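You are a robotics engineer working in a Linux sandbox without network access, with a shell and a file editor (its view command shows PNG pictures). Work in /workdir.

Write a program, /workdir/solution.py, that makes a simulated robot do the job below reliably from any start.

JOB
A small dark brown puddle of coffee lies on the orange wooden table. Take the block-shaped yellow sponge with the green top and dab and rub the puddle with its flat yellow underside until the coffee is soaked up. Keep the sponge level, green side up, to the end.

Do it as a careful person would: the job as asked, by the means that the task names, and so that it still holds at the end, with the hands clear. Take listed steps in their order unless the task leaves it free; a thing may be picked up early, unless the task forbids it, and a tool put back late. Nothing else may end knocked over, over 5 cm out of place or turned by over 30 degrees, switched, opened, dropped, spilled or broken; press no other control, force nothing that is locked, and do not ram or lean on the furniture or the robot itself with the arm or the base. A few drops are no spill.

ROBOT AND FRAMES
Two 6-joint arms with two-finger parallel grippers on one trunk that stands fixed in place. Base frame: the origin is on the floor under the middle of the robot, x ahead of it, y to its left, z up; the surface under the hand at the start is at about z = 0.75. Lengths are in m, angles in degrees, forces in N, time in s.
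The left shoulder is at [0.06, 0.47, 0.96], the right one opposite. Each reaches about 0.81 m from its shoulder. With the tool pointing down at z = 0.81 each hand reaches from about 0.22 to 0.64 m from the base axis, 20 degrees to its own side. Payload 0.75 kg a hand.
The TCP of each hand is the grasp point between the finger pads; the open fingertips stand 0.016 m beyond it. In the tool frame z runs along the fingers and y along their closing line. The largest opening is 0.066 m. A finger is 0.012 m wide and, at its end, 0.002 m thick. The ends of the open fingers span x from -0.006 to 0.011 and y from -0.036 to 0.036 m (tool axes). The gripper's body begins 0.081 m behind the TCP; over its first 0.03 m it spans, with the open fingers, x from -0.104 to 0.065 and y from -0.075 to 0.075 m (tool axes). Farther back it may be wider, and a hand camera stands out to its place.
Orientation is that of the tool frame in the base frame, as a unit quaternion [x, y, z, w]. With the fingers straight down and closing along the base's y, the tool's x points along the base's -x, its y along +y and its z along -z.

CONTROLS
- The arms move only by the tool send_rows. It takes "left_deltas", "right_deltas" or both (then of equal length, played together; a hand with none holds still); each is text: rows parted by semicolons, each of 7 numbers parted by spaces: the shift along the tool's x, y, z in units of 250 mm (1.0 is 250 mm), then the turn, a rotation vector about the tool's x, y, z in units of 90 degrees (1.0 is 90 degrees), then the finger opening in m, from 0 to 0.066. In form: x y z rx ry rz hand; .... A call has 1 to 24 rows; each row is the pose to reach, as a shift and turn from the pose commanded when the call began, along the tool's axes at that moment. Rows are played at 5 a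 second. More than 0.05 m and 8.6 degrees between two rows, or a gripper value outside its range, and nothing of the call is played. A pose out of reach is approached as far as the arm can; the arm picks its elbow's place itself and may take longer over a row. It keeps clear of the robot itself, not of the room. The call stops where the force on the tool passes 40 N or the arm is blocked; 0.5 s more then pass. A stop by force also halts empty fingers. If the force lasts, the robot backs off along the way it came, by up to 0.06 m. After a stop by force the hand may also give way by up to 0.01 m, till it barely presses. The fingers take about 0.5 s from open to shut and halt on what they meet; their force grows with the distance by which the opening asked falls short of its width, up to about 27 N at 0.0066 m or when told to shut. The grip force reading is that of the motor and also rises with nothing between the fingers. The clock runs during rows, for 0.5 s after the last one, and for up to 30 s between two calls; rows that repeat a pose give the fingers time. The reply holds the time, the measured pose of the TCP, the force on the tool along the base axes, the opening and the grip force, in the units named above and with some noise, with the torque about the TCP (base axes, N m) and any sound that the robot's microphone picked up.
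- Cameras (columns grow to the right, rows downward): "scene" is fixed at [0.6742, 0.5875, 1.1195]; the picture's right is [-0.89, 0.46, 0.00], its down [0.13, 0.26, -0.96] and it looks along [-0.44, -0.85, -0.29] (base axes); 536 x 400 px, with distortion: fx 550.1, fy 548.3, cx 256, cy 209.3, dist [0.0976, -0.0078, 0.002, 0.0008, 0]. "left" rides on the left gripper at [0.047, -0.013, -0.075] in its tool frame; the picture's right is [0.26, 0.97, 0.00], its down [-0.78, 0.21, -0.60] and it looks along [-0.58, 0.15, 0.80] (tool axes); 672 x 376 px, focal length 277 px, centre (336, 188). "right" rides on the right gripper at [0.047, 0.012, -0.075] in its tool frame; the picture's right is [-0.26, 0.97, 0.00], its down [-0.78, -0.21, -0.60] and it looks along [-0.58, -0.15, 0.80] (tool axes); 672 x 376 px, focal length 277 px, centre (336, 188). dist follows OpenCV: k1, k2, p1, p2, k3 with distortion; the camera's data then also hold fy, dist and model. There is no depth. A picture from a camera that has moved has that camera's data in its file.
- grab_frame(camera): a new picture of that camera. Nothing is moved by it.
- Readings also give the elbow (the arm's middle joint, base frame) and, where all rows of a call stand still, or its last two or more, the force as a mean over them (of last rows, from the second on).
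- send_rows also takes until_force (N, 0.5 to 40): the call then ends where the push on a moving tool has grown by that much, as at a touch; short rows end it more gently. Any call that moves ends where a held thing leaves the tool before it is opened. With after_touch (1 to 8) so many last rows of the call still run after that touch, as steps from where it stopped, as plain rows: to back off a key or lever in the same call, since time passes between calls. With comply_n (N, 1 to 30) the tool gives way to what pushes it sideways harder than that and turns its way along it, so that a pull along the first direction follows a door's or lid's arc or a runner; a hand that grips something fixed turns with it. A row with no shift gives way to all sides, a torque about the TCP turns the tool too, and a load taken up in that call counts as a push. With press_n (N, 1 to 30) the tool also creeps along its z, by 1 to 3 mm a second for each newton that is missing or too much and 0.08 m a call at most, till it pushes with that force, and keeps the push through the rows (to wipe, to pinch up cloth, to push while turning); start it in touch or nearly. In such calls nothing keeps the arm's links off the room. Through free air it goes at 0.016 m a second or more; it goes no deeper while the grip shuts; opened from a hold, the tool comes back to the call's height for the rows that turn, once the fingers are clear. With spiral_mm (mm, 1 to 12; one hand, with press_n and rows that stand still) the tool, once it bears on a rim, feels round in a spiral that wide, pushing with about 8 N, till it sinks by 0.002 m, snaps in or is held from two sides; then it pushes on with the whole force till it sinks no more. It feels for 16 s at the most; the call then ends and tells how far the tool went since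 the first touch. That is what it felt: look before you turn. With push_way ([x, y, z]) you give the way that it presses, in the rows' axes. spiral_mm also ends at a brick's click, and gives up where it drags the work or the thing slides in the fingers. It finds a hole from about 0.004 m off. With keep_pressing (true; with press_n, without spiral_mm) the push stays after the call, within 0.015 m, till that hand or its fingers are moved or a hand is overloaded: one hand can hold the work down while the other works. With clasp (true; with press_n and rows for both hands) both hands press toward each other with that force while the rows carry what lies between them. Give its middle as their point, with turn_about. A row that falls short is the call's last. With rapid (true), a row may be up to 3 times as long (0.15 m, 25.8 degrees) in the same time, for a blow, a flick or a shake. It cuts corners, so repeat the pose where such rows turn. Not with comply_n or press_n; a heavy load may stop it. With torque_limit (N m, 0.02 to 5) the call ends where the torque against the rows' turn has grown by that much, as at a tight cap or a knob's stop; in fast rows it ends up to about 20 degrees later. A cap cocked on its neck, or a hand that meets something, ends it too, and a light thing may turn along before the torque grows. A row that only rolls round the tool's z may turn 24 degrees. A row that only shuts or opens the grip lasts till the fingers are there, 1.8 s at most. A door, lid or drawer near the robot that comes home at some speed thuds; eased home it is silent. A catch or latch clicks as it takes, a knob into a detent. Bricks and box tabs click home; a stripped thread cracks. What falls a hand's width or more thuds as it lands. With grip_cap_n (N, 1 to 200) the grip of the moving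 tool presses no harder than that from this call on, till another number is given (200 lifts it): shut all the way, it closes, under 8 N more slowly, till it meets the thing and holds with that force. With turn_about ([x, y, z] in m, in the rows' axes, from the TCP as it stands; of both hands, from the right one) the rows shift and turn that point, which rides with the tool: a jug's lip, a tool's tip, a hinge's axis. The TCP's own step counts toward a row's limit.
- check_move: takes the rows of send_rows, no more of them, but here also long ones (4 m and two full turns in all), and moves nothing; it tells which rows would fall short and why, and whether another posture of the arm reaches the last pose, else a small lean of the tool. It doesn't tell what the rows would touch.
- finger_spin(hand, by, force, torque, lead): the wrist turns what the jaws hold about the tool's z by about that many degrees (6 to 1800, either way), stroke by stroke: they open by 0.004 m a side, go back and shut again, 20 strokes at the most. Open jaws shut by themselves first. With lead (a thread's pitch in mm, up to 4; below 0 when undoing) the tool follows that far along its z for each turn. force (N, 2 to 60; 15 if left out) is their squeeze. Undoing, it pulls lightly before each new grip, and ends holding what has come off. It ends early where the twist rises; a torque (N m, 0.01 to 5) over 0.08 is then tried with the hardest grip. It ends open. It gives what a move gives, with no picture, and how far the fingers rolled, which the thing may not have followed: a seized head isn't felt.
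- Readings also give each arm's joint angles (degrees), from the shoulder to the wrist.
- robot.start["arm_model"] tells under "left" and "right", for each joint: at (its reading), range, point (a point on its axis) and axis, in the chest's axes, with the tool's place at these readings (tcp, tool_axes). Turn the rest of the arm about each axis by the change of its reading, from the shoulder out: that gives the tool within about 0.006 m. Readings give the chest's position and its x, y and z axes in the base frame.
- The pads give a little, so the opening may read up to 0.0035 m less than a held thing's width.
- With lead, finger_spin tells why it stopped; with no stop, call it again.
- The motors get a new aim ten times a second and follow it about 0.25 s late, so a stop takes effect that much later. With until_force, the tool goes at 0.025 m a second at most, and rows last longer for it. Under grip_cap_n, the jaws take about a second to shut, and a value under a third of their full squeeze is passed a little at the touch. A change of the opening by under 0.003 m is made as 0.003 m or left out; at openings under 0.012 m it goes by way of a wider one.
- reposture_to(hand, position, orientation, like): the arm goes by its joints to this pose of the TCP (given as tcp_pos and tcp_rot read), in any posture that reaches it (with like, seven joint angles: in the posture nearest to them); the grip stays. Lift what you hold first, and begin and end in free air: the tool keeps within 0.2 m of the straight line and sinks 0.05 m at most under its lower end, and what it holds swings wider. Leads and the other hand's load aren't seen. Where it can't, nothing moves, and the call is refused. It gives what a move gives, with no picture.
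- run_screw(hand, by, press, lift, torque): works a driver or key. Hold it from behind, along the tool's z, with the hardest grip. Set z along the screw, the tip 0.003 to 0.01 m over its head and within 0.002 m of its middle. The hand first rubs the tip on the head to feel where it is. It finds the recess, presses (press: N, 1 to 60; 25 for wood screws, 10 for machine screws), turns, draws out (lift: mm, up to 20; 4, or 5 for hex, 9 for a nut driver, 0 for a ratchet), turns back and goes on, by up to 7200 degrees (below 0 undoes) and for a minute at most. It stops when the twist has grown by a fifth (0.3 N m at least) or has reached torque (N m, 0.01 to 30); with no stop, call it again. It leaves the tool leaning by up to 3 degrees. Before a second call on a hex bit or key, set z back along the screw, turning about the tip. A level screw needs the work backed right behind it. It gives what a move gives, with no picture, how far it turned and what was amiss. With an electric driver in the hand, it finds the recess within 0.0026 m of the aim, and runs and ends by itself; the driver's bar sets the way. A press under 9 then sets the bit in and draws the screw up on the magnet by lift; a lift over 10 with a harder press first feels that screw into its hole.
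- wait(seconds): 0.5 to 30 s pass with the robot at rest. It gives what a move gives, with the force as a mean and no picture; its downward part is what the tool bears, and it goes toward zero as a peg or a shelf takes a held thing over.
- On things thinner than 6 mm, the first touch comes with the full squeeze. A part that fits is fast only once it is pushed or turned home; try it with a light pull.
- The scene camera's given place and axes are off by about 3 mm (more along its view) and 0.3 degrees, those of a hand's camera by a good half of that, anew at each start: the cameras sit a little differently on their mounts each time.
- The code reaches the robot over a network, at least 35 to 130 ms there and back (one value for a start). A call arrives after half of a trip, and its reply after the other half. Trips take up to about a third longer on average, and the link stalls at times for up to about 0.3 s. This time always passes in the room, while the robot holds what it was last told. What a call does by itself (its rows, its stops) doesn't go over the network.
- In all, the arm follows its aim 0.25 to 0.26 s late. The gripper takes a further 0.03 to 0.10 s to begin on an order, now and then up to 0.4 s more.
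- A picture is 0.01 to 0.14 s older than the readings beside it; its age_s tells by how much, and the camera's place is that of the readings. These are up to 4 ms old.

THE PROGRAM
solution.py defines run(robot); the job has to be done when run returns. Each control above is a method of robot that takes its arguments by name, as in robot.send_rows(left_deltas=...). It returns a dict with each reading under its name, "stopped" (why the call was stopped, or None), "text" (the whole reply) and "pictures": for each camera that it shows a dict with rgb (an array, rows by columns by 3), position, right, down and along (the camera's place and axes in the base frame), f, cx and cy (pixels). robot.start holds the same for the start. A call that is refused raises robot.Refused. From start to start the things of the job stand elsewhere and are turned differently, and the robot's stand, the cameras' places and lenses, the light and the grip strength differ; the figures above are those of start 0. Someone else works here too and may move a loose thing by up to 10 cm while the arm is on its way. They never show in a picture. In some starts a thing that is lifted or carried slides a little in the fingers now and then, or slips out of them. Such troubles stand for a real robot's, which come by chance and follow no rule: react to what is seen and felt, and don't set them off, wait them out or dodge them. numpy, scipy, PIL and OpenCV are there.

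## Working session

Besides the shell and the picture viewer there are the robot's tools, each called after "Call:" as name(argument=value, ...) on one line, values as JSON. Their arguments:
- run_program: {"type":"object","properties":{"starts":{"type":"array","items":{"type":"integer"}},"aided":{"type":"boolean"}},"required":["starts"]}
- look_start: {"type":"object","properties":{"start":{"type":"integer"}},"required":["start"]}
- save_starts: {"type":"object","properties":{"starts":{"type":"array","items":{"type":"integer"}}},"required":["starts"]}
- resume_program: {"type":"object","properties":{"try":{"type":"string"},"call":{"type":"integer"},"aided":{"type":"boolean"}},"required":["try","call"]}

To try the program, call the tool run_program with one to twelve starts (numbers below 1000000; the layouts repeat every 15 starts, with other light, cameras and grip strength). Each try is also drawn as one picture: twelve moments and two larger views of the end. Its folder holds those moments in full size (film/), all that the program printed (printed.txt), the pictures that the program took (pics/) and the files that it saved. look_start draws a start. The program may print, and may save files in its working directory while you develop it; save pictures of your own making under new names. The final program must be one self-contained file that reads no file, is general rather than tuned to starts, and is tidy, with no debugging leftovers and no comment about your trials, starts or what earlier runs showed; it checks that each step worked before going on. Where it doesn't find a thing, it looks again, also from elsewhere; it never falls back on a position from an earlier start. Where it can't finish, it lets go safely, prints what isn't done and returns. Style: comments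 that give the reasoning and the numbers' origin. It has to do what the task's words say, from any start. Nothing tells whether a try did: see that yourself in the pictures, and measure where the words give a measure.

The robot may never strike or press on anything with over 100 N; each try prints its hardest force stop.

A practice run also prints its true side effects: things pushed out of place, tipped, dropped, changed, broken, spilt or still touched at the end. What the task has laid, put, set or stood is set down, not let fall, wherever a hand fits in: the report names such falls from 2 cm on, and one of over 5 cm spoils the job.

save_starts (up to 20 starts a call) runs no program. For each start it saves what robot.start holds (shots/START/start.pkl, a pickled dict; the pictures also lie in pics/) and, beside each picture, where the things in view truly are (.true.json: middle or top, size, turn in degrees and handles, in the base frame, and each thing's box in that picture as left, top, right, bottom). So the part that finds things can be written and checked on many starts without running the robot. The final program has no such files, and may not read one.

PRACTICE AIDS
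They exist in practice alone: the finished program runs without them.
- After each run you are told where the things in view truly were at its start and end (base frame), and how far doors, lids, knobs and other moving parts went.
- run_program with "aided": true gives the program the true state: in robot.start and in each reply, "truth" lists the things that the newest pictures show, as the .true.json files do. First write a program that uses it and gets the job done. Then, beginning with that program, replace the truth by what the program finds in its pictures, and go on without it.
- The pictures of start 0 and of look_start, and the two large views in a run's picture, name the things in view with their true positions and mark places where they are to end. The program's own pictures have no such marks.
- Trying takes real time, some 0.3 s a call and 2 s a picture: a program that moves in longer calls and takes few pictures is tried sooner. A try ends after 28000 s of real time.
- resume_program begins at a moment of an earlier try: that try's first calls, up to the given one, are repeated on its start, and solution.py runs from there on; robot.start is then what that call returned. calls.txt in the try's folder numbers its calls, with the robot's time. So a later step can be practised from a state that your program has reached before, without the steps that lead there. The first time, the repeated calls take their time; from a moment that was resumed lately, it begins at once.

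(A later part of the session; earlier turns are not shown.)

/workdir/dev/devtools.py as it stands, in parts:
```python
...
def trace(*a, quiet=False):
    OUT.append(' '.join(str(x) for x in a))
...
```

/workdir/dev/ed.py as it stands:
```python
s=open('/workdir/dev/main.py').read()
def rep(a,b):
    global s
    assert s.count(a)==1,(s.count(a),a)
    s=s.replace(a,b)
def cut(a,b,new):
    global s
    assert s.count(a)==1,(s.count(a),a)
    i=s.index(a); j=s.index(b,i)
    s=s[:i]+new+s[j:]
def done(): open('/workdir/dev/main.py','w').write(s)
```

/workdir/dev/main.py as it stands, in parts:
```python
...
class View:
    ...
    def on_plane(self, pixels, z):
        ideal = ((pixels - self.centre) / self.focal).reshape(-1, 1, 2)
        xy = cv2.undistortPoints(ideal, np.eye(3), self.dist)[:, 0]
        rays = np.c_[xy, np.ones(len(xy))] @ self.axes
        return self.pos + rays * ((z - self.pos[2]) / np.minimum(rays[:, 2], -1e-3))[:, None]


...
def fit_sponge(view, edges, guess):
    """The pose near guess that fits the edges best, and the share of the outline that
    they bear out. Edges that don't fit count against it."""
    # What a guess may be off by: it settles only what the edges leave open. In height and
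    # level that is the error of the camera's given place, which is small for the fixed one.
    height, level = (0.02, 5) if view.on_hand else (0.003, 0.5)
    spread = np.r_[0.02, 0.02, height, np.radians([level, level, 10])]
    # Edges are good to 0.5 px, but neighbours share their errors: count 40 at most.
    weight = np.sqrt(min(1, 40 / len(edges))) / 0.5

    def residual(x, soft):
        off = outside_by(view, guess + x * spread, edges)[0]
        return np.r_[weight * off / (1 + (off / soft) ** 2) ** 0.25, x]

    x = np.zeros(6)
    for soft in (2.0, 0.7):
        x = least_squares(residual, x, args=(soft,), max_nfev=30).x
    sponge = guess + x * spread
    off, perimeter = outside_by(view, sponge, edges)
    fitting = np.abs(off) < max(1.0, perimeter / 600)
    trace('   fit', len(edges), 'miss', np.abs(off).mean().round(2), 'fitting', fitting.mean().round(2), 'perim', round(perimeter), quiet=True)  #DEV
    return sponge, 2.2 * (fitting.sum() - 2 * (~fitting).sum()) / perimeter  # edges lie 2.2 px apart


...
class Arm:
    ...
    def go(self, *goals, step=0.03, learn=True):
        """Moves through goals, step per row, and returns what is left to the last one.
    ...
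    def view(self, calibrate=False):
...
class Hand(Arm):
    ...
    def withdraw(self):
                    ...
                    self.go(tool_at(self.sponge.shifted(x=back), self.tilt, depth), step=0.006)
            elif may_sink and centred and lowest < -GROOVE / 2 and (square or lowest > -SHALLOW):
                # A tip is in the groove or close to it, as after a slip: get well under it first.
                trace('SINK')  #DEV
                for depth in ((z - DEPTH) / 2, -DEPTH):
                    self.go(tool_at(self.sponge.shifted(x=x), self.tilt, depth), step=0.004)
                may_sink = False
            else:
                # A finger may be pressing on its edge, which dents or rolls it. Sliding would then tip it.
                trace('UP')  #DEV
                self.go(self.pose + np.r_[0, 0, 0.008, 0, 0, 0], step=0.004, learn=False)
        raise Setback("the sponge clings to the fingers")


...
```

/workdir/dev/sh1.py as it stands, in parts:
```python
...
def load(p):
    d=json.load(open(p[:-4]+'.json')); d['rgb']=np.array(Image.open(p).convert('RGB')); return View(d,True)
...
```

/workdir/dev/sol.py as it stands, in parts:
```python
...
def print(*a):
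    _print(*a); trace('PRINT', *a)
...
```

```bash
cd /workdir/dev; cat > sh2.py <<'EOF'
import pickle,numpy as np
np.set_printoptions(precision=2,suppress=True,linewidth=220)
R=pickle.load(open('sh1.pkl','rb'))
def share(r,mm):
    tol=np.maximum(max(1,r['perim']/600) if mm==0 else 1, mm*277/1000/np.maximum(r['depth'],0.03))
    f=np.abs(r['off'])<tol
    return 2.2*(f.sum()-2*(~f).sum())/r['perim']
good=[r for r in R if (r['nxt'].startswith('  HELD') or '017_' in r['p'] or '018_' in r['p'] or (r['nxt'].startswith('PRINT Setback the sponge is not lying') and '024_start30' in r['p']))]
cat=[r for r in R if r['catch']]
for mm in (0,0.5,0.7,1.0,1.3):
    g=np.array([share(r,mm) for r in good]); c=np.array([share(r,mm) for r in cat])
    print(mm,len(g),np.sort(g)[:10],np.percentile(g,[5,50]))
for r in cat: print(r['nxt'][6:30].ljust(25),np.array([share(r,mm) for mm in (0,0.5,0.7,1,1.3)]),r['n'],r['tips'])
EOF
python sh2.py
```

```text
0 384 [-0.39 -0.35 -0.08 -0.06 -0.04  0.14  0.23  0.23  0.28  0.28] [0.35 0.59]
0.5 384 [-0.23 -0.1  -0.1  -0.06 -0.05  0.3   0.31  0.33  0.34  0.35] [0.41 0.59]
0.7 384 [-0.09 -0.06 -0.05  0.06  0.14  0.4   0.42  0.42  0.43  0.43] [0.47 0.6 ]
1.0 384 [-0.08 -0.06 -0.04  0.23  0.34  0.46  0.47  0.47  0.47  0.47] [0.49 0.61]
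1.3 384 [-0.08 -0.06 -0.04  0.33  0.4   0.46  0.47  0.47  0.48  0.48] [0.5  0.63]
catch -3.7 15 True .U.U.  [0.34 0.37 0.43 0.48 0.52] [0.03 0.02 1.  ]   TIPS [  1.3  29.4 -11.6] [  0.7 -36.4 -17. ] rel [ 4.7  0.
catch -4.0 17 True .U.U.  [0.33 0.41 0.48 0.53 0.55] [ 0.02 -0.01  1.  ]   TIPS [ -0.9  29.5 -13.3] [ -0.9 -36.4 -16.7] rel [ 2.9  0.
catch -4.6 18 True .U.U.  [0.36 0.42 0.47 0.52 0.54] [0.06 0.03 1.  ]   TIPS [  0.9  28.8 -13.1] [  0.8 -36.8 -20. ] rel [ 6.   0.
catch -1.6 18 True ?.U.U  [0.14 0.36 0.51 0.54 0.56] [0.11 0.1  0.99]   TIPS [ -0.6  32.4 -15.6] [ -0.7 -33.6 -15.8] rel [ 0.2 -0.
catch -1.1 13 True .. sl  [0.57 0.63 0.63 0.66 0.66] [-0.02 -0.04  1.  ]   TIPS [  0.6  33.3 -12.2] [  0.6 -32.7 -12.7] rel [0.4 0.3 
catch -4.6 18 True .U.U.  [0.35 0.39 0.44 0.49 0.51] [ 0.02 -0.01  1.  ]   TIPS [  0.1  29.1 -12.4] [  1.2 -36.8 -16. ] rel [ 3.2 -0.
catch 3.3 19 True .U.U.   [0.39 0.41 0.47 0.51 0.52] [-0.03 -0.08  1.  ]   TIPS [  2.4  36.6 -15.5] [  1.3 -29.4 -13.4] rel [-1.8 -1.
catch 2.9 12 True .U.U.   [0.45 0.48 0.5  0.53 0.55] [-0.04 -0.06  1.  ]   TIPS [  1.3  37.  -12. ] [  0.9 -29.  -10. ] rel [-1.8 -0.
catch 2.2 20 True ?.U.U.  [0.22 0.27 0.34 0.37 0.41] [-0.11 -0.09  0.99]   TIPS [  2.6  33.7 -15.6] [  2.8 -32.3 -15.5] rel [-0.1 -0.
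catch -3.9 12 True ?.U.U  [0.17 0.16 0.25 0.44 0.5 ] [-0.03 -0.03  1.  ]   TIPS [ 2.4 28.9 -9.3] [  2.1 -37.1  -9.2] rel [-0.1 -0.6 -
catch 3.5 19 True .U.U.U  [0.27 0.33 0.39 0.41 0.43] [-0.09 -0.08  0.99]   TIPS [  2.2  38.3 -18.1] [  1.8 -27.6 -14.6] rel [-3.  -0.
catch -4.4 14 True ?.U.U  [0.21 0.28 0.37 0.45 0.51] [0.06 0.04 1.  ]   TIPS [  1.7  30.  -12.1] [  1.5 -36.  -12.1] rel [ 0.1 -0.
catch -2.9 17 True ?.U.U  [0.12 0.12 0.2  0.35 0.37] [0.03 0.02 1.  ]   TIPS [  1.9  30.8 -14. ] [  2.6 -35.2 -13.7] rel [-0.2 -0.
catch -4.1 12 True .U.U.  [0.25 0.27 0.34 0.42 0.49] [-0.01 -0.01  1.  ]   TIPS [ 0.9 29.7 -9.3] [  1.1 -36.3 -12.2] rel [ 2.5 -0.2  
catch -3.4 20 True ?.U.U  [0.06 0.15 0.23 0.34 0.46] [0.06 0.06 1.  ]   TIPS [  2.5  30.5 -15.5] [  2.3 -35.5 -15.8] rel [ 0.3 -0.
catch 4.9 15 True .U.U.   [0.35 0.33 0.4  0.42 0.42] [-0.07 -0.06  1.  ]   TIPS [  1.7  38.9 -13. ] [  1.  -27.  -11.1] rel [-1.7 -0.
catch 2.4 12 True .U.U.   [0.27 0.3  0.32 0.39 0.5 ] [-0.04 -0.02  1.  ]   TIPS [  0.5  36.3 -11.2] [  0.6 -29.6  -9.4] rel [-1.6  0.
catch -2.4 18 True .U.U.  [0.25 0.25 0.32 0.37 0.4 ] [0.06 0.05 1.  ]   TIPS [ -0.7  30.6 -14.3] [  0.4 -35.1 -20. ] rel [ 4.9 -0.
catch -1.9 19 True .U.U.  [0.26 0.27 0.32 0.36 0.39] [0.06 0.05 1.  ]   TIPS [  0.2  31.6 -13.5] [  0.9 -34.1 -19. ] rel [ 4.7 -0.
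catch 3.3 13 True ?.U.U.  [0.15 0.24 0.34 0.41 0.52] [-0.02 -0.03  1.  ]   TIPS [ -1.   35.2 -12.6] [ -1.1 -30.8 -12.5] rel [-0.1  0.
catch -4.1 17 True ?.U.U  [0.23 0.26 0.34 0.4  0.42] [0.05 0.05 1.  ]   TIPS [  1.4  29.5 -15.6] [  1.6 -36.5 -15.4] rel [-0.2 -0.
catch -4.4 13 True .U.U.  [0.29 0.3  0.36 0.42 0.45] [0.03 0.   1.  ]   TIPS [-0.4 29.4 -9. ] [  1.5 -36.6 -11.2] rel [ 1.9 -1.1  
catch -4.1 13 True ?.U.U  [0.18 0.25 0.3  0.42 0.48] [0.04 0.03 1.  ]   TIPS [ -0.5  29.3 -11.5] [ -0.5 -36.7 -11.6] rel [ 0.1 -0.
catch -4.3 12 True ?.U.U  [0.23 0.22 0.32 0.48 0.54] [0.03 0.03 1.  ]   TIPS [ 0.4 29.4 -9.2] [  0.4 -36.6  -9.4] rel [ 0.2 -0.7  
catch -4.3 14 True .U.U.  [0.32 0.32 0.39 0.42 0.46] [0.01 0.01 1.  ]   TIPS [  0.4  29.6 -10.2] [  1.5 -36.4 -11.7] rel [ 1.3 -0.
catch 3.4 14 True .U.U.   [0.46 0.46 0.52 0.57 0.57] [-0.07 -0.08  0.99]   TIPS [ -0.6  37.7 -17.2] [ -0.4 -28.2 -12.9] rel [-3.7  0.
catch 4.1 12 True .U.U.   [0.41 0.42 0.48 0.49 0.51] [-0.02 -0.06  1.  ]   TIPS [  2.   37.4 -10.6] [  1.4 -28.6  -9.6] rel [-0.9 -1.
catch 3.1 14 True .U.U.   [0.4  0.42 0.49 0.51 0.53] [-0.03 -0.05  1.  ]   TIPS [  0.5  36.9 -13.2] [  0.5 -29.1 -11.8] rel [-1.3 -0.
catch 4.6 14 True .U.U.   [0.4  0.41 0.45 0.47 0.49] [-0.05 -0.06  1.  ]   TIPS [  1.4  38.6 -13.1] [  1.5 -27.3 -10.7] rel [-2.1 -0.
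catch 2.2 16 True ?.U.U.  [0.19 0.2  0.28 0.36 0.43] [-0.06 -0.06  1.  ]   TIPS [  2.1  35.6 -11.7] [  2.3 -30.4 -11.9] rel [ 0.2 -0.
catch -2.9 18 True ?.U.U  [0.13 0.22 0.31 0.4  0.43] [0.06 0.04 1.  ]   TIPS [  1.1  31.2 -16.1] [  1.  -34.8 -16.3] rel [ 0.1 -0.
catch -1.7 18 True ?.U.S  [0.17 0.22 0.29 0.36 0.39] [0.09 0.07 0.99]   TIPS [  1.5  33.1 -16.1] [  1.1 -32.9 -16.4] rel [ 0.2 -0.
catch 4.7 16 True ?.U.U.  [0.2  0.25 0.3  0.39 0.47] [-0.02 -0.04  1.  ]   TIPS [  3.   36.8 -11.5] [  2.9 -29.2 -11.3] rel [-0.2 -0.
catch 3.6 14 True ?.U.U.  [0.09 0.2  0.28 0.39 0.47] [-0.03 -0.05  1.  ]   TIPS [  0.1  35.2 -13.6] [  0.1 -30.8 -13. ] rel [-0.5 -0.
catch -1.6 20 True ?.U.U  [0.03 0.15 0.24 0.35 0.47] [0.12 0.12 0.99]   TIPS [  0.9  32.8 -16.3] [  1.1 -33.2 -16.7] rel [ 0.3 -0.
catch -1.5 15 True ?.U.S  [0.24 0.28 0.36 0.44 0.46] [0.04 0.05 1.  ]   TIPS [  1.5  31.4 -13.8] [  1.3 -34.6 -13.9] rel [ 0.1 -0.
catch 4.4 18 True .U.U.U  [0.36 0.37 0.41 0.43 0.44] [-0.08 -0.07  0.99]   TIPS [  0.1  37.3 -19.6] [ -0.1 -28.4 -13.2] rel [-5.5 -0.
catch -3.3 16 True .U.S?  [0.25 0.28 0.34 0.38 0.41] [0.06 0.07 1.  ]   TIPS [ -0.8  30.1 -13.3] [ -0.9 -35.5 -20.5] rel [ 6.2  0.
catch 2.4 13 True .U.U.   [0.25 0.25 0.32 0.42 0.5 ] [-0.07 -0.06  1.  ]   TIPS [ -1.6  35.6 -17.1] [ -1.2 -30.2 -11.7] rel [-4.6  0.
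catch -2.0 12 True .U.U.  [0.34 0.34 0.37 0.41 0.43] [0.02 0.03 1.  ]   TIPS [ 2. 31. -9.] [  2.1 -35.  -12.1] rel [ 2.7 -0.3  0.2
```

```bash
cd /workdir/dev; cat > /tmp/p.py <<'EOF'
import sys; sys.path.insert(0,'/workdir/dev')
from ed import *; import ed
rep("    fitting = np.abs(off) < max(1.0, perimeter / 600)\n",
    "    depth = (view.on_plane(edges, sponge.pos[2]) - view.pos) @ view.axes[2]\n"
    "    fitting = np.abs(off) < np.maximum(1, 0.0007 * view.focal[0] / depth)  # the shape is known to 0.7 mm\n")
rep("""                # A finger may be pressing on its edge, which dents or rolls it. Sliding would then tip it.
                trace('UP')  #DEV
                self.go(self.pose + np.r_[0, 0, 0.008, 0, 0, 0], step=0.004, learn=False)
""","""                # A finger may be pressing on its edge, which dents or rolls it. Sliding or sinking would tip it.
                trace('UP')  #DEV
                self.go(self.pose + np.r_[0, 0, 0.008, 0, 0, 0], step=0.004, learn=False)
                may_sink = False
""")
ed.done()
EOF
python /tmp/p.py; cp main.py main_025.py; cat main.py devtools.py e15.py > ../solution.py; python -c "import ast;ast.parse(open('/workdir/solution.py').read())"
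```

```text
(no output)
```

Call:
run_program(starts=[30,28,35])

```text
start 30: the program ran to its end; ended at 755 s after 669 calls; force stops 0; side effects: none; picture: runs/025_start30/film.png
truly, at the start (base frame, m): sponge middle [0.526, -0.132, 0.766]; cleaning dish middle [0.39, -0.33, 0.763], turned -180.0 degrees; pliers middle [0.422, -0.48, 0.758], turned -100.0 degrees; front right bare motor middle [0.662, -0.084, 0.771], turned to -0.0 degrees (shut 0.0, open 360.0); toothbrush middle [0.33, -0.48, 0.758], turned -85.0 degrees; front left bare motor middle [0.713, -0.242, 0.771], turned to 0.0 degrees (shut 0.0, open 360.0); bare quadcopter middle [0.766, -0.138, 0.78], turned -162.0 degrees
truly, at the end (base frame, m): sponge middle [0.398, 0.051, 0.766]; cleaning dish middle [0.39, -0.33, 0.763], turned -180.0 degrees; front right bare motor middle [0.662, -0.084, 0.771], turned to -0.0 degrees (shut 0.0, open 360.0); toothbrush middle [0.33, -0.48, 0.758], turned -85.0 degrees; pliers middle [0.422, -0.48, 0.758], turned -100.0 degrees; third head strap link middle [0.72, 0.111, 0.762], turned to -0.0 degrees (shut -60.0, open 60.0); second head strap link middle [0.733, 0.082, 0.762], turned to -0.0 degrees (shut -60.0, open 60.0); fourth head strap link middle [0.741, 0.137, 0.762], turned to -0.0 degrees (shut -60.0, open 60.0); first head strap link middle [0.759, 0.066, 0.762], turned to -0.0 degrees (shut -60.0, open 60.0); fifth head strap link middle [0.776, 0.143, 0.762], turned to -0.0 degrees (shut -60.0, open 60.0); bare quadcopter middle [0.766, -0.138, 0.78], turned -162.0 degrees; rear right bare motor middle [0.804, -0.037, 0.771], turned to -0.0 degrees (shut 0.0, open 360.0); sixth head strap link middle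 [0.808, 0.139, 0.762], turned to -0.0 degrees (shut -60.0, open 60.0); front left bare motor middle [0.713, -0.242, 0.771], turned to 0.0 degrees (shut 0.0, open 360.0)
truly, parts that move: front right bare motor turns from 0 (shut) to 360 (open) degrees: -0 at the start, -0 to -0 on the way, -0 at the end; front left bare motor turns from 0 (shut) to 360 (open) degrees: 0 at the start, 0 to 0 on the way, 0 at the end; third head strap link turns from -60 (shut) to 60 (open) degrees: -0 at the start, -0 to -0 on the way, -0 at the end; second head strap link turns from -60 (shut) to 60 (open) degrees: -0 at the start, -0 to -0 on the way, -0 at the end; fourth head strap link turns from -60 (shut) to 60 (open) degrees: -0 at the start, -0 to -0 on the way, -0 at the end; first head strap link turns from -60 (shut) to 60 (open) degrees: -0 at the start, -0 to -0 on the way, -0 at the end; fifth head strap link turns from -60 (shut) to 60 (open) degrees: -0 at the start, -0 to -0 on the way, -0 at the end; sixth head strap link turns from -60 (shut) to 60 (open) degrees: -0 at the start, -0 to -0 on the way, -0 at the end
Letting go again: the sponge slipped out of the fingers

start 28: the program ran to its end; ended at 730 s after 681 calls; force stops 0; side effects: none; picture: runs/025_start28/film.png
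truly, at the start (base frame, m): sponge middle [0.401, -0.058, 0.766]; cleaning dish middle [0.34, -0.33, 0.763], turned -180.0 degrees; front right bare motor middle [0.612, -0.084, 0.771], turned to -0.0 degrees (shut 0.0, open 360.0); front left bare motor middle [0.663, -0.242, 0.771], turned to 0.0 degrees (shut 0.0, open 360.0); bare quadcopter middle [0.716, -0.138, 0.78], turned -162.0 degrees
truly, at the end (base frame, m): sponge middle [0.416, 0.04, 0.766]; front right bare motor middle [0.612, -0.084, 0.771], turned to -0.0 degrees (shut 0.0, open 360.0); cleaning dish middle [0.34, -0.33, 0.763], turned -180.0 degrees; third head strap link middle [0.67, 0.111, 0.762], turned to -0.0 degrees (shut -60.0, open 60.0); second head strap link middle [0.683, 0.082, 0.762], turned to -0.0 degrees (shut -60.0, open 60.0); fourth head strap link middle [0.691, 0.137, 0.762], turned to -0.0 degrees (shut -60.0, open 60.0); first head strap link middle [0.709, 0.066, 0.762], turned to -0.0 degrees (shut -60.0, open 60.0); pliers middle [0.372, -0.48, 0.758], turned -100.0 degrees; fifth head strap link middle [0.726, 0.143, 0.762], turned to -0.0 degrees (shut -60.0, open 60.0); bare quadcopter middle [0.716, -0.138, 0.78], turned -162.0 degrees; rear right bare motor middle [0.754, -0.037, 0.771], turned to -0.0 degrees (shut 0.0, open 360.0); sixth head strap link middle [0.758, 0.139, 0.762], turned to -0.0 degrees (shut -60.0, open 60.0); front left bare motor middle [0.663, -0.242, 0.771], turned to 0.0 degrees (shut 0.0, open 360.0); seventh head strap link middle [0.788, 0.149, 0.761], turned to -0.0 degrees (shut -60.0, open 60.0); video goggles middle [0.829, 0.072, 0.783], turned -167.0 degrees; eighth head strap link middle [0.822, 0.179, 0.762], turned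 to -0.0 degrees (shut -60.0, open 60.0)
truly, parts that move: front right bare motor turns from 0 (shut) to 360 (open) degrees: -0 at the start, -0 to -0 on the way, -0 at the end; front left bare motor turns from 0 (shut) to 360 (open) degrees: 0 at the start, 0 to 0 on the way, 0 at the end; third head strap link turns from -60 (shut) to 60 (open) degrees: -0 at the start, -0 to -0 on the way, -0 at the end; fourth head strap link turns from -60 (shut) to 60 (open) degrees: -0 at the start, -0 to -0 on the way, -0 at the end; second head strap link turns from -60 (shut) to 60 (open) degrees: -0 at the start, -0 to -0 on the way, -0 at the end; fifth head strap link turns from -60 (shut) to 60 (open) degrees: -0 at the start, -0 to -0 on the way, -0 at the end; first head strap link turns from -60 (shut) to 60 (open) degrees: -0 at the start, -0 to -0 on the way, -0 at the end; sixth head strap link turns from -60 (shut) to 60 (open) degrees: -0 at the start, -0 to -0 on the way, -0 at the end
Setback the sponge is not lying flat before the fingers
Letting go again: the sponge clings to the fingers
Letting go again: the sponge slipped out of the fingers

start 35: the program ran to its end; ended at 684 s after 644 calls; force stops 0; side effects: none; picture: runs/025_start35/film.png
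truly, at the start (base frame, m): sponge middle [0.323, -0.173, 0.766]; cleaning dish middle [0.39, -0.38, 0.763], turned 180.0 degrees; pliers middle [0.422, -0.53, 0.758], turned -100.0 degrees; toothbrush middle [0.33, -0.53, 0.758], turned -85.0 degrees; front left bare motor middle [0.713, -0.292, 0.771], turned to 0.0 degrees (shut 0.0, open 360.0); bare quadcopter middle [0.765, -0.188, 0.78], turned -162.0 degrees; third head strap link middle [0.72, 0.06, 0.762], turned to -0.0 degrees (shut -60.0, open 60.0)
truly, at the end (base frame, m): sponge middle [0.404, 0.084, 0.766]; cleaning dish middle [0.39, -0.38, 0.763], turned 180.0 degrees; third head strap link middle [0.72, 0.06, 0.762], turned to -0.0 degrees (shut -60.0, open 60.0); toothbrush middle [0.33, -0.53, 0.758], turned -85.0 degrees; second head strap link middle [0.733, 0.031, 0.762], turned to -0.0 degrees (shut -60.0, open 60.0); front right bare motor middle [0.662, -0.134, 0.771], turned to -0.0 degrees (shut 0.0, open 360.0); fourth head strap link middle [0.741, 0.086, 0.762], turned to -0.0 degrees (shut -60.0, open 60.0); pliers middle [0.422, -0.53, 0.758], turned -100.0 degrees; first head strap link middle [0.759, 0.016, 0.762], turned to -0.0 degrees (shut -60.0, open 60.0); fifth head strap link middle [0.776, 0.093, 0.762], turned to -0.0 degrees (shut -60.0, open 60.0); sixth head strap link middle [0.808, 0.088, 0.762], turned to -0.0 degrees (shut -60.0, open 60.0); rear right bare motor middle [0.804, -0.088, 0.771], turned to -0.0 degrees (shut 0.0, open 360.0); seventh head strap link middle [0.838, 0.098, 0.761], turned to -0.0 degrees (shut -60.0, open 60.0)
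truly, parts that move: front left bare motor turns from 0 (shut) to 360 (open) degrees: 0 at the start, 0 to 0 on the way, 0 at the end; third head strap link turns from -60 (shut) to 60 (open) degrees: -0 at the start, -0 to -0 on the way, -0 at the end; fourth head strap link turns from -60 (shut) to 60 (open) degrees: -0 at the start, -0 to -0 on the way, -0 at the end; second head strap link turns from -60 (shut) to 60 (open) degrees: -0 at the start, -0 to -0 on the way, -0 at the end; fifth head strap link turns from -60 (shut) to 60 (open) degrees: -0 at the start, -0 to -0 on the way, -0 at the end; first head strap link turns from -60 (shut) to 60 (open) degrees: -0 at the start, -0 to -0 on the way, -0 at the end; front right bare motor turns from 0 (shut) to 360 (open) degrees: -0 at the start, -0 to -0 on the way, -0 at the end; sixth head strap link turns from -60 (shut) to 60 (open) degrees: -0 at the start, -0 to -0 on the way, -0 at the end
```

```bash
cd /workdir/dev; for s in 30 28 35; do echo == $s; grep -hE 'CYCLE|PRINT' ../runs/025_start$s/out.txt; done
```

```text
== 30
CYCLE slip0 16 has slid True .S.. slant 0 drag 3   TIPS [-1.8 32.4 -7.9] [ -3.3 -33.6  -8.5] 
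CYCLE slip1 12 has slid True .S.. slant 0 drag 10   TIPS [ -4.   33.4 -10.4] [ -2.9 -32.6 -10.3] 
CYCLE slip0 12 has slid True .S.. slant 0 drag 3   TIPS [ -2.3  32.6 -11.7] [ -2.  -33.4 -11. ] 
CYCLE catch 2.0 18 True .U.U. slant 5 drag 1   TIPS [  2.9  35.5 -20. ] [  1.6 -30.2 -14.3] 
CYCLE slip0 20 slipped  True . slant 0 drag 5   TIPS [ 7.6 32.9 14.4] [  8.8 -33.1  14.9] 
CYCLE slip1 15 has slid True .S.. slant 0 drag 6   TIPS [-4.5 32.7 -9.1] [ -8.7 -33.2  -8.8] 
PRINT Letting go again: the sponge slipped out of the fingers
CYCLE slip0 19 has slid True . slant 0 drag 6   TIPS [11.7 32.6 20.6] [  6.7 -33.2  20.2] 
CYCLE catch 2.0 17 True .U.U. slant 5 drag 2   TIPS [  0.2  35.5 -18.2] [  0.9 -30.3 -12.8] 
CYCLE slip0 22 slipped  True . slant 0 drag 6   TIPS [ 7.  33.  12.1] [  9.3 -33.   12.1] 
CYCLE slip1 25 slipped  True . slant 0 drag 4   TIPS [12.9 32.4 10.9] [ 12.5 -33.6  10.8] 
CYCLE slip0 22 slipped  True . slant 0 drag 3   TIPS [-0.3 34.5 10.1] [  0.9 -31.5  10. ] 
CYCLE catch -4.7 16 True .U.U. slant 3 drag 2   TIPS [  0.3  28.1 -11. ] [  0.6 -37.8 -15.2] 
CYCLE slip0 17 has slid True .S.. slant 0 drag 6   TIPS [-2.8 32.1 -9.5] [ -2.9 -33.9 -10.5] 
CYCLE slip1 21 slipped  True . slant 0 drag 2   TIPS [ 9.4 32.8 11.7] [ 10.2 -33.2  11.9] 
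CYCLE slip0 15 has slid True .S.. slant 0 drag 1   TIPS [ -0.3  32.6 -11.5] [  0.3 -33.4 -12.3] 
CYCLE catch -4.9 17 True .U.U. slant 5 drag 2   TIPS [  1.9  28.  -12.1] [  0.8 -37.8 -17.8] 
== 28
CYCLE slip0 16 has slid True .S.. slant 2 drag 6   TIPS [ -3.4  33.1 -12.5] [  0.2 -32.8 -13.1] 
CYCLE slip1 25 slipped  True . slant 2 drag 13   TIPS [-11.1  30.4   9.1] [-12.6 -35.5   8.2] 
PRINT Setback the sponge is not lying flat before the fingers
CYCLE catch -4.2 15 True .U.U. slant 6 drag 5   TIPS [ -0.8  30.  -12.1] [ -0.8 -35.7 -18.7] 
PRINT Letting go again: the sponge clings to the fingers
CYCLE slip0 19 has slid True .S.U.U.U.U.P.U.U.P.U.U.P.. slant 26 drag 7   TIPS [ 5.7 31.7 -8.9] [  7.1 -34.3 -11.3] 
CYCLE slip1 16 has slid True .S.. slant 0 drag 8   TIPS [ -3.   33.2 -12.3] [ -5.  -32.8 -12.8] 
CYCLE slip0 15 has slid True .S..U.U. slant 0 drag 4   TIPS [ -2.4  33.2 -12.3] [ -4.6 -32.8 -12.4] 
CYCLE catch 3.5 12 True .U.U. slant 2 drag 5   TIPS [ -1.5  38.5 -12.7] [ -1.  -27.5 -10.7] 
CYCLE slip0 19 has slid True .S.. slant 1 drag 6   TIPS [  0.5  32.3 -10.8] [ -0.4 -33.7 -11. ] 
CYCLE slip1 15 has slid True .. slant 0 drag 5   TIPS [ -5.2  33.8 -15.1] [ -4.9 -32.2 -15.2] 
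CYCLE slip0 15 held True .. slant 0 drag 6   TIPS [  2.6  33.8 -23.5] [  0.4 -32.2 -23.8] 
CYCLE catch -2.1 18 True ?.U.U.U. slant 2 drag 6   TIPS [  1.5  30.8 -15.6] [  1.6 -35.2 -16. ] 
CYCLE slip0 23 slipped  True . slant 1 drag 11   TIPS [ 4.  31.5  9.5] [  4.3 -34.5   9.8] 
PRINT Letting go again: the sponge slipped out of the fingers
CYCLE slip1 20 has slid True . slant 1 drag 14   TIPS [16.9 33.  19.7] [ 16.3 -33.   20.3] 
CYCLE slip0 12 held True .. slant 2 drag 4   TIPS [  1.8  32.9 -22.5] [  1.4 -33.1 -22.5] 
CYCLE catch -3.6 20 True .U.U.U. slant 11 drag 5   TIPS [  1.8  30.3 -13.4] [  3.4 -34.4 -26.4] 
== 35
CYCLE slip0 22 slipped  True . slant 0 drag 3   TIPS [ 0.6 31.  15.9] [  0.  -35.   15.8] 
CYCLE slip1 22 has slid True .U.U.U.U.U. slant 21 drag 11   TIPS [ -2.1  31.5 -12.3] [ -5.8 -33.7 -21.8] 
CYCLE slip0 23 slipped  True . slant 0 drag 3   TIPS [-1.  36.  10.3] [ -0.3 -30.   10.5] 
CYCLE catch 4.4 18 True .U.U.U. slant 3 drag 1   TIPS [  1.   38.  -17.5] [  0.9 -27.9 -13.4] 
CYCLE slip0 13 has slid True .S.. slant 0 drag 5   TIPS [-10.8  33.4 -12.9] [ -8.9 -32.6 -12.6] 
CYCLE slip1 24 slipped  True . slant 0 drag 2   TIPS [ 4.  34.2 10.8] [  2.6 -31.8  10.8] 
CYCLE slip0 23 slipped  True . slant 0 drag 2   TIPS [-5.1 34.5 14.8] [ -4.3 -31.5  15.2] 
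CYCLE catch -3.3 16 True .U.U. slant 5 drag 2   TIPS [ -1.1  29.9 -12.9] [ -1.2 -35.9 -18.6] 
CYCLE slip0 15 has slid True .S.. slant 0 drag 9   TIPS [ -2.3  31.7 -10.8] [ -2.2 -34.3 -10.4] 
CYCLE slip1 23 slipped  True . slant 0 drag 6   TIPS [-4.6 28.8 12.4] [ -2.8 -37.1  13.3] 
CYCLE slip0 23 slipped  True . slant 0 drag 9   TIPS [ 1.  30.5 14.6] [ -0.1 -35.5  14. ] 
CYCLE catch 2.4 13 True .U.U. slant 2 drag 0   TIPS [  0.3  36.2 -14.6] [ -0.3 -29.7 -11.8] 
CYCLE slip0 24 slipped  True . slant 0 drag 6   TIPS [-0.2 37.2 15.7] [  0.4 -28.8  16. ] 
CYCLE slip1 25 slipped  True . slant 1 drag 7   TIPS [ 3.7 27.7 11.8] [  2.2 -38.2  11.7] 
CYCLE slip0 15 has slid True .S.. slant 1 drag 5   TIPS [ -6.   33.8 -11.3] [ -6.6 -32.2 -12. ] 
CYCLE catch -2.0 12 True .U.U. slant 5 drag 1   TIPS [ -1.8  31.1 -12.2] [ -1.7 -34.7 -17.3] 
```

```bash
cd /workdir/dev; f=../runs/025_start28/out.txt; n=$(grep -n 'CYCLE catch -4.2 15' $f | cut -d: -f1); sed -n "$n,\$p" $f | grep -E 'TIPS|UP|PUT|CYCLE|HELD|SINK|PRINT' | head -40; echo;  grep -B22 -A12 'PRINT Setback' $f | grep -v 'cand\|miss \[' | cut -c1-200; echo; f=../runs/025_start35/out.txt; n=$(grep -n 'CYCLE slip0 22 slipped' $f | head -1| cut -d: -f1); sed -n "$n,\$p" $f | grep -E 'TIPS|UP|PUT|CYCLE|HELD|SINK|PRINT' | head -20
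```

```text
CYCLE catch -4.2 15 True .U.U. slant 6 drag 5   TIPS [ -0.8  30.  -12.1] [ -0.8 -35.7 -18.7] 
  TIPS [-39.9  37.1  44. ] [-39.7 -28.8  47.9] rel [-3.5 -0.3  0.2] n [-0.044 -0.039  0.998]
  TIPS [-5.6 29.2 15.9] [ -6.3 -34.9   0.4] rel [13.5 -0.5 -0.7] n [-0.044 -0.053  0.998]
  TIPS [  7.8  33.9 -10.3] [  3.7 -32.  -10.8] rel [ 0.5  0.8 -3.6] n [-0.051 -0.031  0.998]
  TIPS [  5.4  34.1 -21.6] [  4.8 -31.9 -22.4] rel [ 0.7  0.5 -0.5] n [-0.046 -0.037  0.998]
  HELD 52710 0.94
  HELD 52363 0.94
  HELD 38596 0.68
  TIPS [ 5.7 31.7 -8.9] [  7.1 -34.3 -11.3] rel [ 2.  -1.5  1.2] n [-0.013 -0.036  0.999]
SINK
  TIPS [  7.7  33.8 -17.4] [  8.9 -31.3 -27.7] rel [ 9.1 -1.6  0.9] n [0.093 0.023 0.995]
UP
  TIPS [  6.1  32.2 -11.7] [  6.6 -32.  -27. ] rel [13.4 -0.6  0.3] n [0.145 0.074 0.987]
UP
  TIPS [ 3.1 31.6 -7.6] [  5.4 -31.6 -26.5] rel [16.6  1.1  2.2] n [0.18  0.119 0.976]
UP
  TIPS [ 4.7 31.5 -5.5] [  6.8 -31.1 -26.4] rel [18.5 -5.   1. ] n [0.267 0.062 0.962]
UP
  TIPS [ 5.4 31.4 -4.7] [  6.8 -31.1 -25.7] rel [ 18.6 -11.5  -0.6] n [ 0.339 -0.021  0.94 ]
PUT BACK
  TIPS [  7.   32.  -13.2] [  4.9 -30.  -35.7] rel [19.9 -2.5 -2.3] n [0.243 0.137 0.96 ]
UP
  TIPS [ 5.9 31.1 -8.6] [  2.8 -29.4 -35. ] rel [23.5 -1.6 -3.1] n [0.279 0.178 0.944]
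UP
  TIPS [ 5.6 31.3 -5.9] [  4.2 -28.3 -34.3] rel [25.4 -6.8 -2.8] n [0.357 0.135 0.924]
PUT BACK
  TIPS [  5.1  36.6 -16.7] [  3.2 -25.5 -39. ] rel [19.7 -0.7 -1.8] n [0.228 0.162 0.96 ]
UP
  TIPS [  3.5  34.9 -19.2] [  3.  -29.  -35.7] rel [14.4  1.  -0.3] n [0.15  0.115 0.982]
UP
  TIPS [  3.7  34.7 -19.4] [  3.3 -29.2 -35.9] rel [14.4  1.  -0.3] n [0.157 0.106 0.982]
PUT BACK
PRINT Letting go again: the sponge clings to the fingers
  TIPS [  0.6  34.1 -31.3] [  1.  -31.9 -32.2] rel [0.7 1.8 0.4] n [-0.046 -0.029  0.999]
  TIPS [-66.1  34.4 -23.2] [-61.5 -31.4 -23.9] rel [0.6 1.4 4. ] n [-0.047 -0.029  0.998]
CYCLE slip0 19 has slid True .S.U.U.U.U.P.U.U.P.U.U.P.. slant 26 drag 7   TIPS [ 5.7 31.7 -8.9] [  7.1 -34.3 -11.3] 
  TIPS [-41.4  33.4  41.2] [-41.1 -32.5  45.3] rel [-3.6 -0.4  0.2] n [-0.046 -0.041  0.998]
  TIPS [-3.1 27.5 18.1] [ -2.6 -36.6   2.3] rel [13.8  0.4  0.5] n [-0.054 -0.032  0.998]
  TIPS [  3.4  33.6 -10.2] [  0.  -32.3 -10.1] rel [-0.1 -0.8 -3. ] n [-0.045 -0.043  0.998]
  TIPS [  4.5  33.8 -19.4] [  2.6 -32.2 -19.5] rel [ 0.1 -0.6 -1.7] n [-0.053 -0.035  0.998]

  located (array([0.4  , 0.051, 0.778]), np.float64(-50.3)) share 0.59
  TIPS [ 3.  36.1  7.2] [  2.6 -27.8  23.7] rel [-14.4   0.3  -0.4] n [-0.054 -0.042  0.998]
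L t=242.1 p=[0.406 0.057 0.803] F=[3.5, -3.1, 6.2] w=0.0659 g=0.0 q=[46, 37, 0, 89, 19, 36, -17]  
L t=243.1 p=[0.406 0.059 0.793] F=[3.9, -4.6, 5.0] w=0.0659 g=0.0 q=[46, 38, 0, 89, 20, 35, -17]  
L t=244.8 p=[0.4   0.055 0.792] F=[5.3, -4.6, 0.7] w=0.0659 g=0.1 q=[47, 38, 0, 90, 19, 34, -15]  
L t=245.8 p=[0.397 0.051 0.79 ] F=[9.8, -10.1, -4.3] w=0.0659 g=0.1 q=[49, 38, 0, 90, 10, 33, -8]  
L t=246.8 p=[0.396 0.047 0.788] F=[-1.0, 2.0, 5.9] w=0.0659 g=0.1 q=[52, 38, 0, 90, 0, 32, 1]  
L t=247.7 p=[0.392 0.045 0.784] F=[-8.9, 13.7, 5.4] w=0.0659 g=0.3 q=[54, 39, 0, 90, -10, 32, 10]  
   fit 232 miss 1.16 fitting 0.92 perim 882
   fit 232 miss 13.05 fitting 0.61 perim 1449
   fit 232 miss 1.16 fitting 0.92 perim 882
  located None share 0.25
PRINT Setback the sponge is not lying flat before the fingers
   fit 234 miss 1.11 fitting 0.91 perim 882
  located (array([0.392, 0.04 , 0.787]), np.float64(-50.8)) share 0.43
  TIPS [ -3.6  31.5 -27.5] [ -2.5 -33.2 -14.5] rel [-11.4   1.7   0.8] n [-0.228 -0.14   0.964]
UP
L t=250.7 p=[0.392 0.045 0.794] F=[0.6, -0.9, -8.4] w=0.0659 g=0.0 q=[54, 38, 0, 89, -9, 33, 10]  
   fit 231 miss 0.84 fitting 0.91 perim 837
  located (array([0.394, 0.039, 0.788]), np.float64(-51.0)) share 0.45
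  TIPS [ -3.9  32.2 -20.2] [ -2.9 -32.2  -5.6] rel [-12.7   0.3   0.9] n [-0.229 -0.172  0.958]
UP

CYCLE slip0 22 slipped  True . slant 0 drag 3   TIPS [ 0.6 31.  15.9] [  0.  -35.   15.8] 
  TIPS [-42.2  30.9  41.1] [-42.2 -35.1  41.7] rel [-0.5 -0.5  0. ] n [ 0.001 -0.008  1.   ]
  TIPS [ 3.9 40.1  8. ] [  3.7 -23.9  24.1] rel [-14.1  -1.2   0. ] n [ 0.013 -0.027  1.   ]
  TIPS [ -4.1  31.6 -17.3] [ -4.4 -34.4 -17.3] rel [-0.   1.2 -0.2] n [-0.004 -0.008  1.   ]
  TIPS [ -4.6  32.7 -23.2] [ -4.6 -33.3 -23.8] rel [0.5 1.9 0.1] n [-0.006  0.002  1.   ]
  HELD 41683 0.93
  HELD 41633 0.93
  HELD 35627 0.55
  TIPS [ -2.1  31.5 -12.3] [ -5.8 -33.7 -21.8] rel [ 8.4  1.9 -3.1] n [0.103 0.093 0.99 ]
UP
  TIPS [-1.4 33.2 -5.9] [ -5.3 -32.7  -5.8] rel [-0.   1.  -3.3] n [ 0.004 -0.014  1.   ]
UP
  TIPS [ 1.4 32.4  2.5] [ -4.6 -33.   -4. ] rel [ 5.7  1.9 -5.1] n [0.07  0.068 0.995]
UP
  TIPS [ 0.9 31.1 10.6] [ -4.2 -33.1  -4. ] rel [12.8  1.5 -4.3] n [0.167 0.139 0.976]
UP
  TIPS [-2.6 29.3 19.1] [ -4.1 -32.6  -3.9] rel [20.4  0.3 -1.3] n [0.281 0.201 0.938]
UP
  TIPS [-0.  48.5 24.1] [ -1.2 -17.5  24.6] rel [-0.4  2.  -1. ] n [-0.012 -0.001  1.   ]
CYCLE slip1 22 has slid True .U.U.U.U.U. slant 21 drag 11   TIPS [ -2.1  31.5 -12.3] [ -5.8 -33.7 -21.8] 
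```

```bash
cd /workdir/dev; python st2.py '023_*' '024_*' '025_*'; cat > st3.py <<'EOF'
import re,glob,sys,numpy as np
np.set_printoptions(precision=1,suppress=True,linewidth=200)
tip=lambda l:[np.array(p.split(']')[0].split(),float) for p in l.split('[')[1:5]]
for d in sorted(sum((glob.glob('/workdir/runs/'+p) for p in sys.argv[1:]),[])):
    L=open(d+'/out.txt').read().split('\n'); ref=None; out=[]
    for i,l in enumerate(L):
        if 'mount' in l or 'PRINT' in l: ref=None
        if l.startswith('  TIPS'):
            p,q,rel,n=tip(l)
            if abs(rel[0])>9 and -3<min(p[2],q[2]) and max(p[2],q[2])<30 and abs(max(p[1],-q[1])-38)<5: ref=(min(p[2],q[2]),np.sign(rel[0]),i); continue
            if ref is not None:
                side=[x for x in L[ref[2]:i] if x[:2] in('L ','R ')][0][0]
                ms=[np.array(x.split('[')[1].split(']')[0].split(),float)[2] for x in L[ref[2]:i] if 'miss [' in x]
                out.append(f"{side}{int(ref[1]):+d}: {ref[0]:.0f} -> {(p[2]+q[2])/2:.0f} (miss {ms[-4]:.1f} {ms[-3]:.1f} {ms[-1]:.1f})"); ref=None
    print(d[-11:],' | '.join(out))
EOF
python st3.py '023_*' '024_*' '025_*'; f=../runs/025_start28/out.txt; grep -B30 'PRINT Setback' $f | grep -v 'cand\|fit' | cut -c1-200
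```

```text
look 0 128
   y     [0.1 0.3 0.8 1.3 1.6 1.8]
   roll  [0.  0.  0.2 0.6 1.  3.5]
   dz    [0.  0.1 0.3 0.8 1.2 4.2]
   top   [-19.6 -17.7 -13.1 -10.1  -9.   -8. ]
look 1 118
   y     [0.  0.1 0.6 1.1 1.2 1.5]
   roll  [0.  0.  0.3 0.6 0.9 1. ]
   dz    [0.  0.1 0.3 0.8 1.1 1.1]
   top   [-24.9 -23.1 -21.9 -20.7 -19.8 -19.4]
025_start28 [  0.    0.6   3.5   4.  -10.6]
025_start28 [  0.    0.3   3.3   4.2 -11.2]
023_start27 R-1: 5 -> -16 (miss -0.0 -0.2 -0.4) | L+1: -1 -> -10 (miss 0.9 -1.1 -1.8) | L+1: -1 -> -10 (miss 3.6 1.6 -0.7) | L+1: 0 -> -11 (miss -0.6 1.6 -0.8) | L+1: -0 -> -12 (miss -1.9 0.5 0.4) | L+1: -1 -> -13 (miss -1.6 0.3 1.4) | L-1: 5 -> -17 (miss -0.3 -0.8 -1.2) | L+1: -0 -> -12 (miss 0.7 -0.2 -0.8) | L+1: 0 -> -12 (miss -1.0 1.6 0.1) | L-1: 4 -> -18 (miss -0.6 -0.2 0.6)
023_start28 L-1: 6 -> -20 (miss -1.2 0.0 0.2) | L+1: 2 -> -9 (miss 1.2 -0.0 -1.6) | L+1: 0 -> -11 (miss 1.1 0.1 -0.4) | L+1: 0 -> -11 (miss 2.1 -2.2 -1.0) | L+1: -0 -> -11 (miss -0.7 0.1 0.0) | L+1: 0 -> -12 (miss 0.0 -0.1 -0.4) | L+1: -2 -> -12 (miss 0.4 0.8 0.1) | L+1: -0 -> -11 (miss 0.3 -0.7 -0.8) | L+1: 0 -> -10 (miss 2.0 0.2 -1.6)
023_start30 R-1: 2 -> -14 (miss -0.2 0.3 -0.3) | L-1: 5 -> -13 (miss 0.1 0.3 -2.8) | L+1: 4 -> -12 (miss 2.1 -0.1 -2.2) | L+1: 5 -> -15 (miss -0.7 1.1 -0.1)
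023_start35 R+1: 4 -> -16 (miss -0.2 0.1 0.6) | L-1: 6 -> -19 (miss -1.0 1.4 0.4) | L+1: 2 -> -13 (miss -0.5 1.0 0.3) | L+1: 2 -> -10 (miss 3.0 -1.6 -2.7) | L-1: 6 -> -18 (miss -0.9 1.7 -0.5) | L+1: 1 -> -12 (miss -1.0 -0.5 -0.9) | L+1: 2 -> -12 (miss 0.4 -0.8 -0.4) | L-1: 7 -> -16 (miss 2.1 -0.8 -2.5) | L-1: 6 -> -16 (miss 0.9 -0.7 -1.8)
024_start27 R-1: 4 -> -15 (miss -0.2 -0.8 -0.7) | L-1: 6 -> -18 (miss -0.4 2.0 -0.3) | L+1: 0 -> -8 (miss 1.7 0.7 -3.2) | L-1: 6 -> -19 (miss -1.4 1.1 0.5) | L+1: 1 -> -10 (miss 1.0 -2.7 -1.9) | L-1: 7 -> -16 (miss 0.4 0.2 -1.2) | L+1: -0 -> -10 (miss -0.2 0.9 -1.4) | L+1: 2 -> -12 (miss -0.4 2.0 0.1) | L-1: 5 -> -17 (miss 0.1 0.2 -0.3) | L-1: 6 -> -17 (miss -0.1 0.3 -1.0) | L-1: 5 -> -18 (miss 0.8 -0.4 -0.3) | L-1: 4 -> -17 (miss -0.2 -0.9 -0.7) | L+1: 2 -> -12 (miss 0.6 -1.1 -0.3) | L+1: 1 -> -8 (miss 2.8 -3.1 -3.7)
024_start28 L-1: 8 -> -18 (miss -0.2 1.8 -1.1) | L+1: 1 -> -9 (miss 0.6 -0.9 -1.9) | L+1: 1 -> -12 (miss 1.4 -0.0 0.5) | L-1: 7 -> -18 (miss -1.0 0.3 -1.0) | L+1: 0 -> -12 (miss 0.7 -0.3 -0.1) | L+1: 2 -> -11 (miss 1.0 0.1 -0.3) | L+1: 2 -> -10 (miss 0.8 -1.0 -2.1) | L+1: 0 -> -12 (miss -1.5 0.7 0.5) | L+1: 2 -> -12 (miss -0.0 1.2 0.1) | L+1: 1 -> -9 (miss 1.9 -1.0 -2.2) | L+1: -0 -> -12 (miss -0.4 0.1 -0.6) | L+1: 2 -> -10 (miss 0.9 -0.8 -1.9) | L+1: 1 -> -11 (miss 0.3 0.6 -0.4)
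024_start30 R-1: 1 -> -13 (miss 0.5 0.2 -0.8) | L+1: 6 -> -13 (miss 0.5 2.1 -1.4) | L+1: 4 -> -12 (miss 0.8 -0.4 -2.7) | L+1: 4 -> -15 (miss -1.1 -0.0 0.6) | L+1: 4 -> -15 (miss 1.0 -1.1 -0.5) | L-1: 6 -> -15 (miss 0.4 -1.7 -1.6) | L+1: 5 -> -11 (miss 2.3 0.4 -3.3) | L+1: 6 -> -16 (miss 0.0 0.7 0.9) | L+1: 4 -> -13 (miss 1.5 -0.8 -2.5) | L+1: 5 -> -15 (miss -0.9 1.0 -0.0) | L-1: 6 -> -13 (miss 1.3 -1.5 -2.5) | L-1: 6 -> -16 (miss -1.0 1.8 -0.2) | L+1: 5 -> -12 (miss 1.1 -1.6 -2.3) | L-1: 6 -> -13 (miss 1.7 -1.7 -2.9)
024_start35 R+1: 5 -> -16 (miss -0.5 0.0 0.0) | L-1: 6 -> -18 (miss 0.0 1.2 -0.2) | L-1: 8 -> -18 (miss -0.1 1.2 0.3) | L-1: 9 -> -17 (miss 1.8 -0.6 -1.2) | L+1: 3 -> -13 (miss -2.5 0.9 0.6) | L+1: 0 -> -13 (miss 1.9 -0.1 0.1) | L-1: 9 -> -17 (miss 0.8 -0.3 -1.1) | L-1: 7 -> -16 (miss 1.2 -0.5 -1.8) | L-1: 9 -> -19 (miss -0.5 -0.2 0.7) | L-1: 7 -> -16 (miss 1.3 -0.8 -1.6) | L-1: 7 -> -16 (miss 1.4 -1.3 -2.0) | L-1: 9 -> -15 (miss 1.1 -2.9 -3.5) | L-1: 7 -> -19 (miss 1.5 -1.3 0.7) | L-1: 8 -> -19 (miss 0.6 -0.6 0.6)
025_start28 L-1: 8 -> -16 (miss 2.1 1.6 -3.5) | L+1: 1 -> -10 (miss 1.9 0.4 -0.5) | L+1: 1 -> -9 (miss 1.5 -1.5 -2.0) | L+1: 0 -> -11 (miss 0.2 0.8 -1.2) | L+1: 2 -> -10 (miss 1.6 -1.3 -1.1) | L+1: 1 -> -13 (miss -0.7 0.6 0.2) | L+1: 1 -> -12 (miss -0.2 -0.7 0.4) | L+1: 1 -> -11 (miss 1.4 -0.6 -0.4) | L+1: 1 -> -13 (miss -0.9 1.2 0.4) | L+1: 1 -> -12 (miss -1.3 0.2 0.6) | L+1: 1 -> -11 (miss 0.6 0.2 -0.4) | L+1: 1 -> -11 (miss 1.1 -1.4 -1.6)
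025_start30 R-1: 2 -> -13 (miss -1.5 0.0 -0.5) | L+1: 4 -> -13 (miss -2.1 1.9 -1.1) | L+1: 4 -> -11 (miss 1.3 0.0 -3.7) | L+1: 5 -> -14 (miss 0.6 -1.6 -1.6) | L+1: 4 -> -15 (miss -0.5 0.1 -0.2) | L-1: 4 -> -14 (miss 1.4 -2.0 -1.9) | L+1: 5 -> -14 (miss 0.8 -0.7 -1.2) | L-1: 6 -> -14 (miss -0.0 1.7 -1.0) | L-1: 7 -> -16 (miss -0.4 1.1 -0.2) | L+1: 4 -> -14 (miss 0.6 0.7 -1.5) | L-1: 6 -> -14 (miss 0.0 -0.2 -1.8) | L-1: 6 -> -17 (miss 1.2 -0.4 1.3) | L-1: 4 -> -14 (miss 0.7 -1.9 -1.9) | L-1: 6 -> -14 (miss 0.9 -2.1 -2.2)
025_start35 R+1: 6 -> -16 (miss -0.1 -0.3 0.3) | L-1: 6 -> -16 (miss 0.5 -0.1 -2.0) | L-1: 8 -> -17 (miss 2.0 1.1 -2.2) | L-1: 8 -> -17 (miss 0.3 -1.5 -0.4) | L-1: 7 -> -16 (miss 1.8 -1.1 -2.0) | L-1: 6 -> -18 (miss 1.1 0.2 0.1) | L-1: 8 -> -17 (miss -0.6 1.3 -0.8) | L-1: 8 -> -16 (miss 0.4 0.0 -2.7) | L-1: 7 -> -17 (miss 1.8 0.2 -1.3) | L+1: 1 -> -9 (miss -0.2 0.1 -3.1) | L-1: 7 -> -16 (miss -0.5 0.8 -1.2) | L+1: 1 -> -12 (miss 1.6 -0.6 -0.5) | L-1: 8 -> -20 (miss -0.3 0.5 2.0)
  TIPS [-38.3  37.4  44.2] [-38.4 -28.5  48.2] rel [-3.5 -0.3 -0.1] n [-0.044 -0.037  0.998]
L t=239.0 p=[0.405 0.053 0.827] F=[-14.1, 13.6, 2.4] w=0.0659 g=0.0 q=[46, 35, 0, 87, 18, 40, -15]  
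    miss [ 0.292 -0.043  1.903] [-0.191 -0.138 -0.007]
L t=239.9 p=[0.406 0.053 0.819] F=[3.0, -3.9, 6.2] w=0.0659 g=0.1 q=[46, 36, 0, 87, 19, 39, -16]  
    miss [0.133 0.325 0.42 ] [ 0.283 -0.208  0.075]
L t=241.1 p=[0.406 0.055 0.812] F=[-1.1, 3.0, 5.2] w=0.0659 g=0.0 q=[46, 37, 0, 88, 19, 38, -16]  
    miss [ 0.297 -1.154  1.029] [-0.242  0.042  0.11 ]
  located (array([0.4  , 0.051, 0.778]), np.float64(-50.3)) share 0.59
  TIPS [ 3.  36.1  7.2] [  2.6 -27.8  23.7] rel [-14.4   0.3  -0.4] n [-0.054 -0.042  0.998]
L t=242.1 p=[0.406 0.057 0.803] F=[3.5, -3.1, 6.2] w=0.0659 g=0.0 q=[46, 37, 0, 89, 19, 36, -17]  
    miss [ 0.1    1.309 -1.132] [ 0.109 -0.222  0.102]
L t=243.1 p=[0.406 0.059 0.793] F=[3.9, -4.6, 5.0] w=0.0659 g=0.0 q=[46, 38, 0, 89, 20, 35, -17]  
    miss [ 0.53  -0.052  0.086] [-0.039 -0.076 -0.194]
L t=244.8 p=[0.4   0.055 0.792] F=[5.3, -4.6, 0.7] w=0.0659 g=0.1 q=[47, 38, 0, 90, 19, 34, -15]  
    miss [-0.884 -1.682  1.071] [-0.3    0.165 -0.253]
L t=245.8 p=[0.397 0.051 0.79 ] F=[9.8, -10.1, -4.3] w=0.0659 g=0.1 q=[49, 38, 0, 90, 10, 33, -8]  
    miss [-0.822 -0.121  0.17 ] [0.139 0.082 0.02 ]
L t=246.8 p=[0.396 0.047 0.788] F=[-1.0, 2.0, 5.9] w=0.0659 g=0.1 q=[52, 38, 0, 90, 0, 32, 1]  
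    miss [-1.993  1.755 -2.666] [ 0.503  0.505 -0.081]
L t=247.7 p=[0.392 0.045 0.784] F=[-8.9, 13.7, 5.4] w=0.0659 g=0.3 q=[54, 39, 0, 90, -10, 32, 10]  
    miss [-0.897  0.77  -3.625] [ 0.193  0.274 -0.107]
  located None share 0.25
PRINT Setback the sponge is not lying flat before the fingers
```

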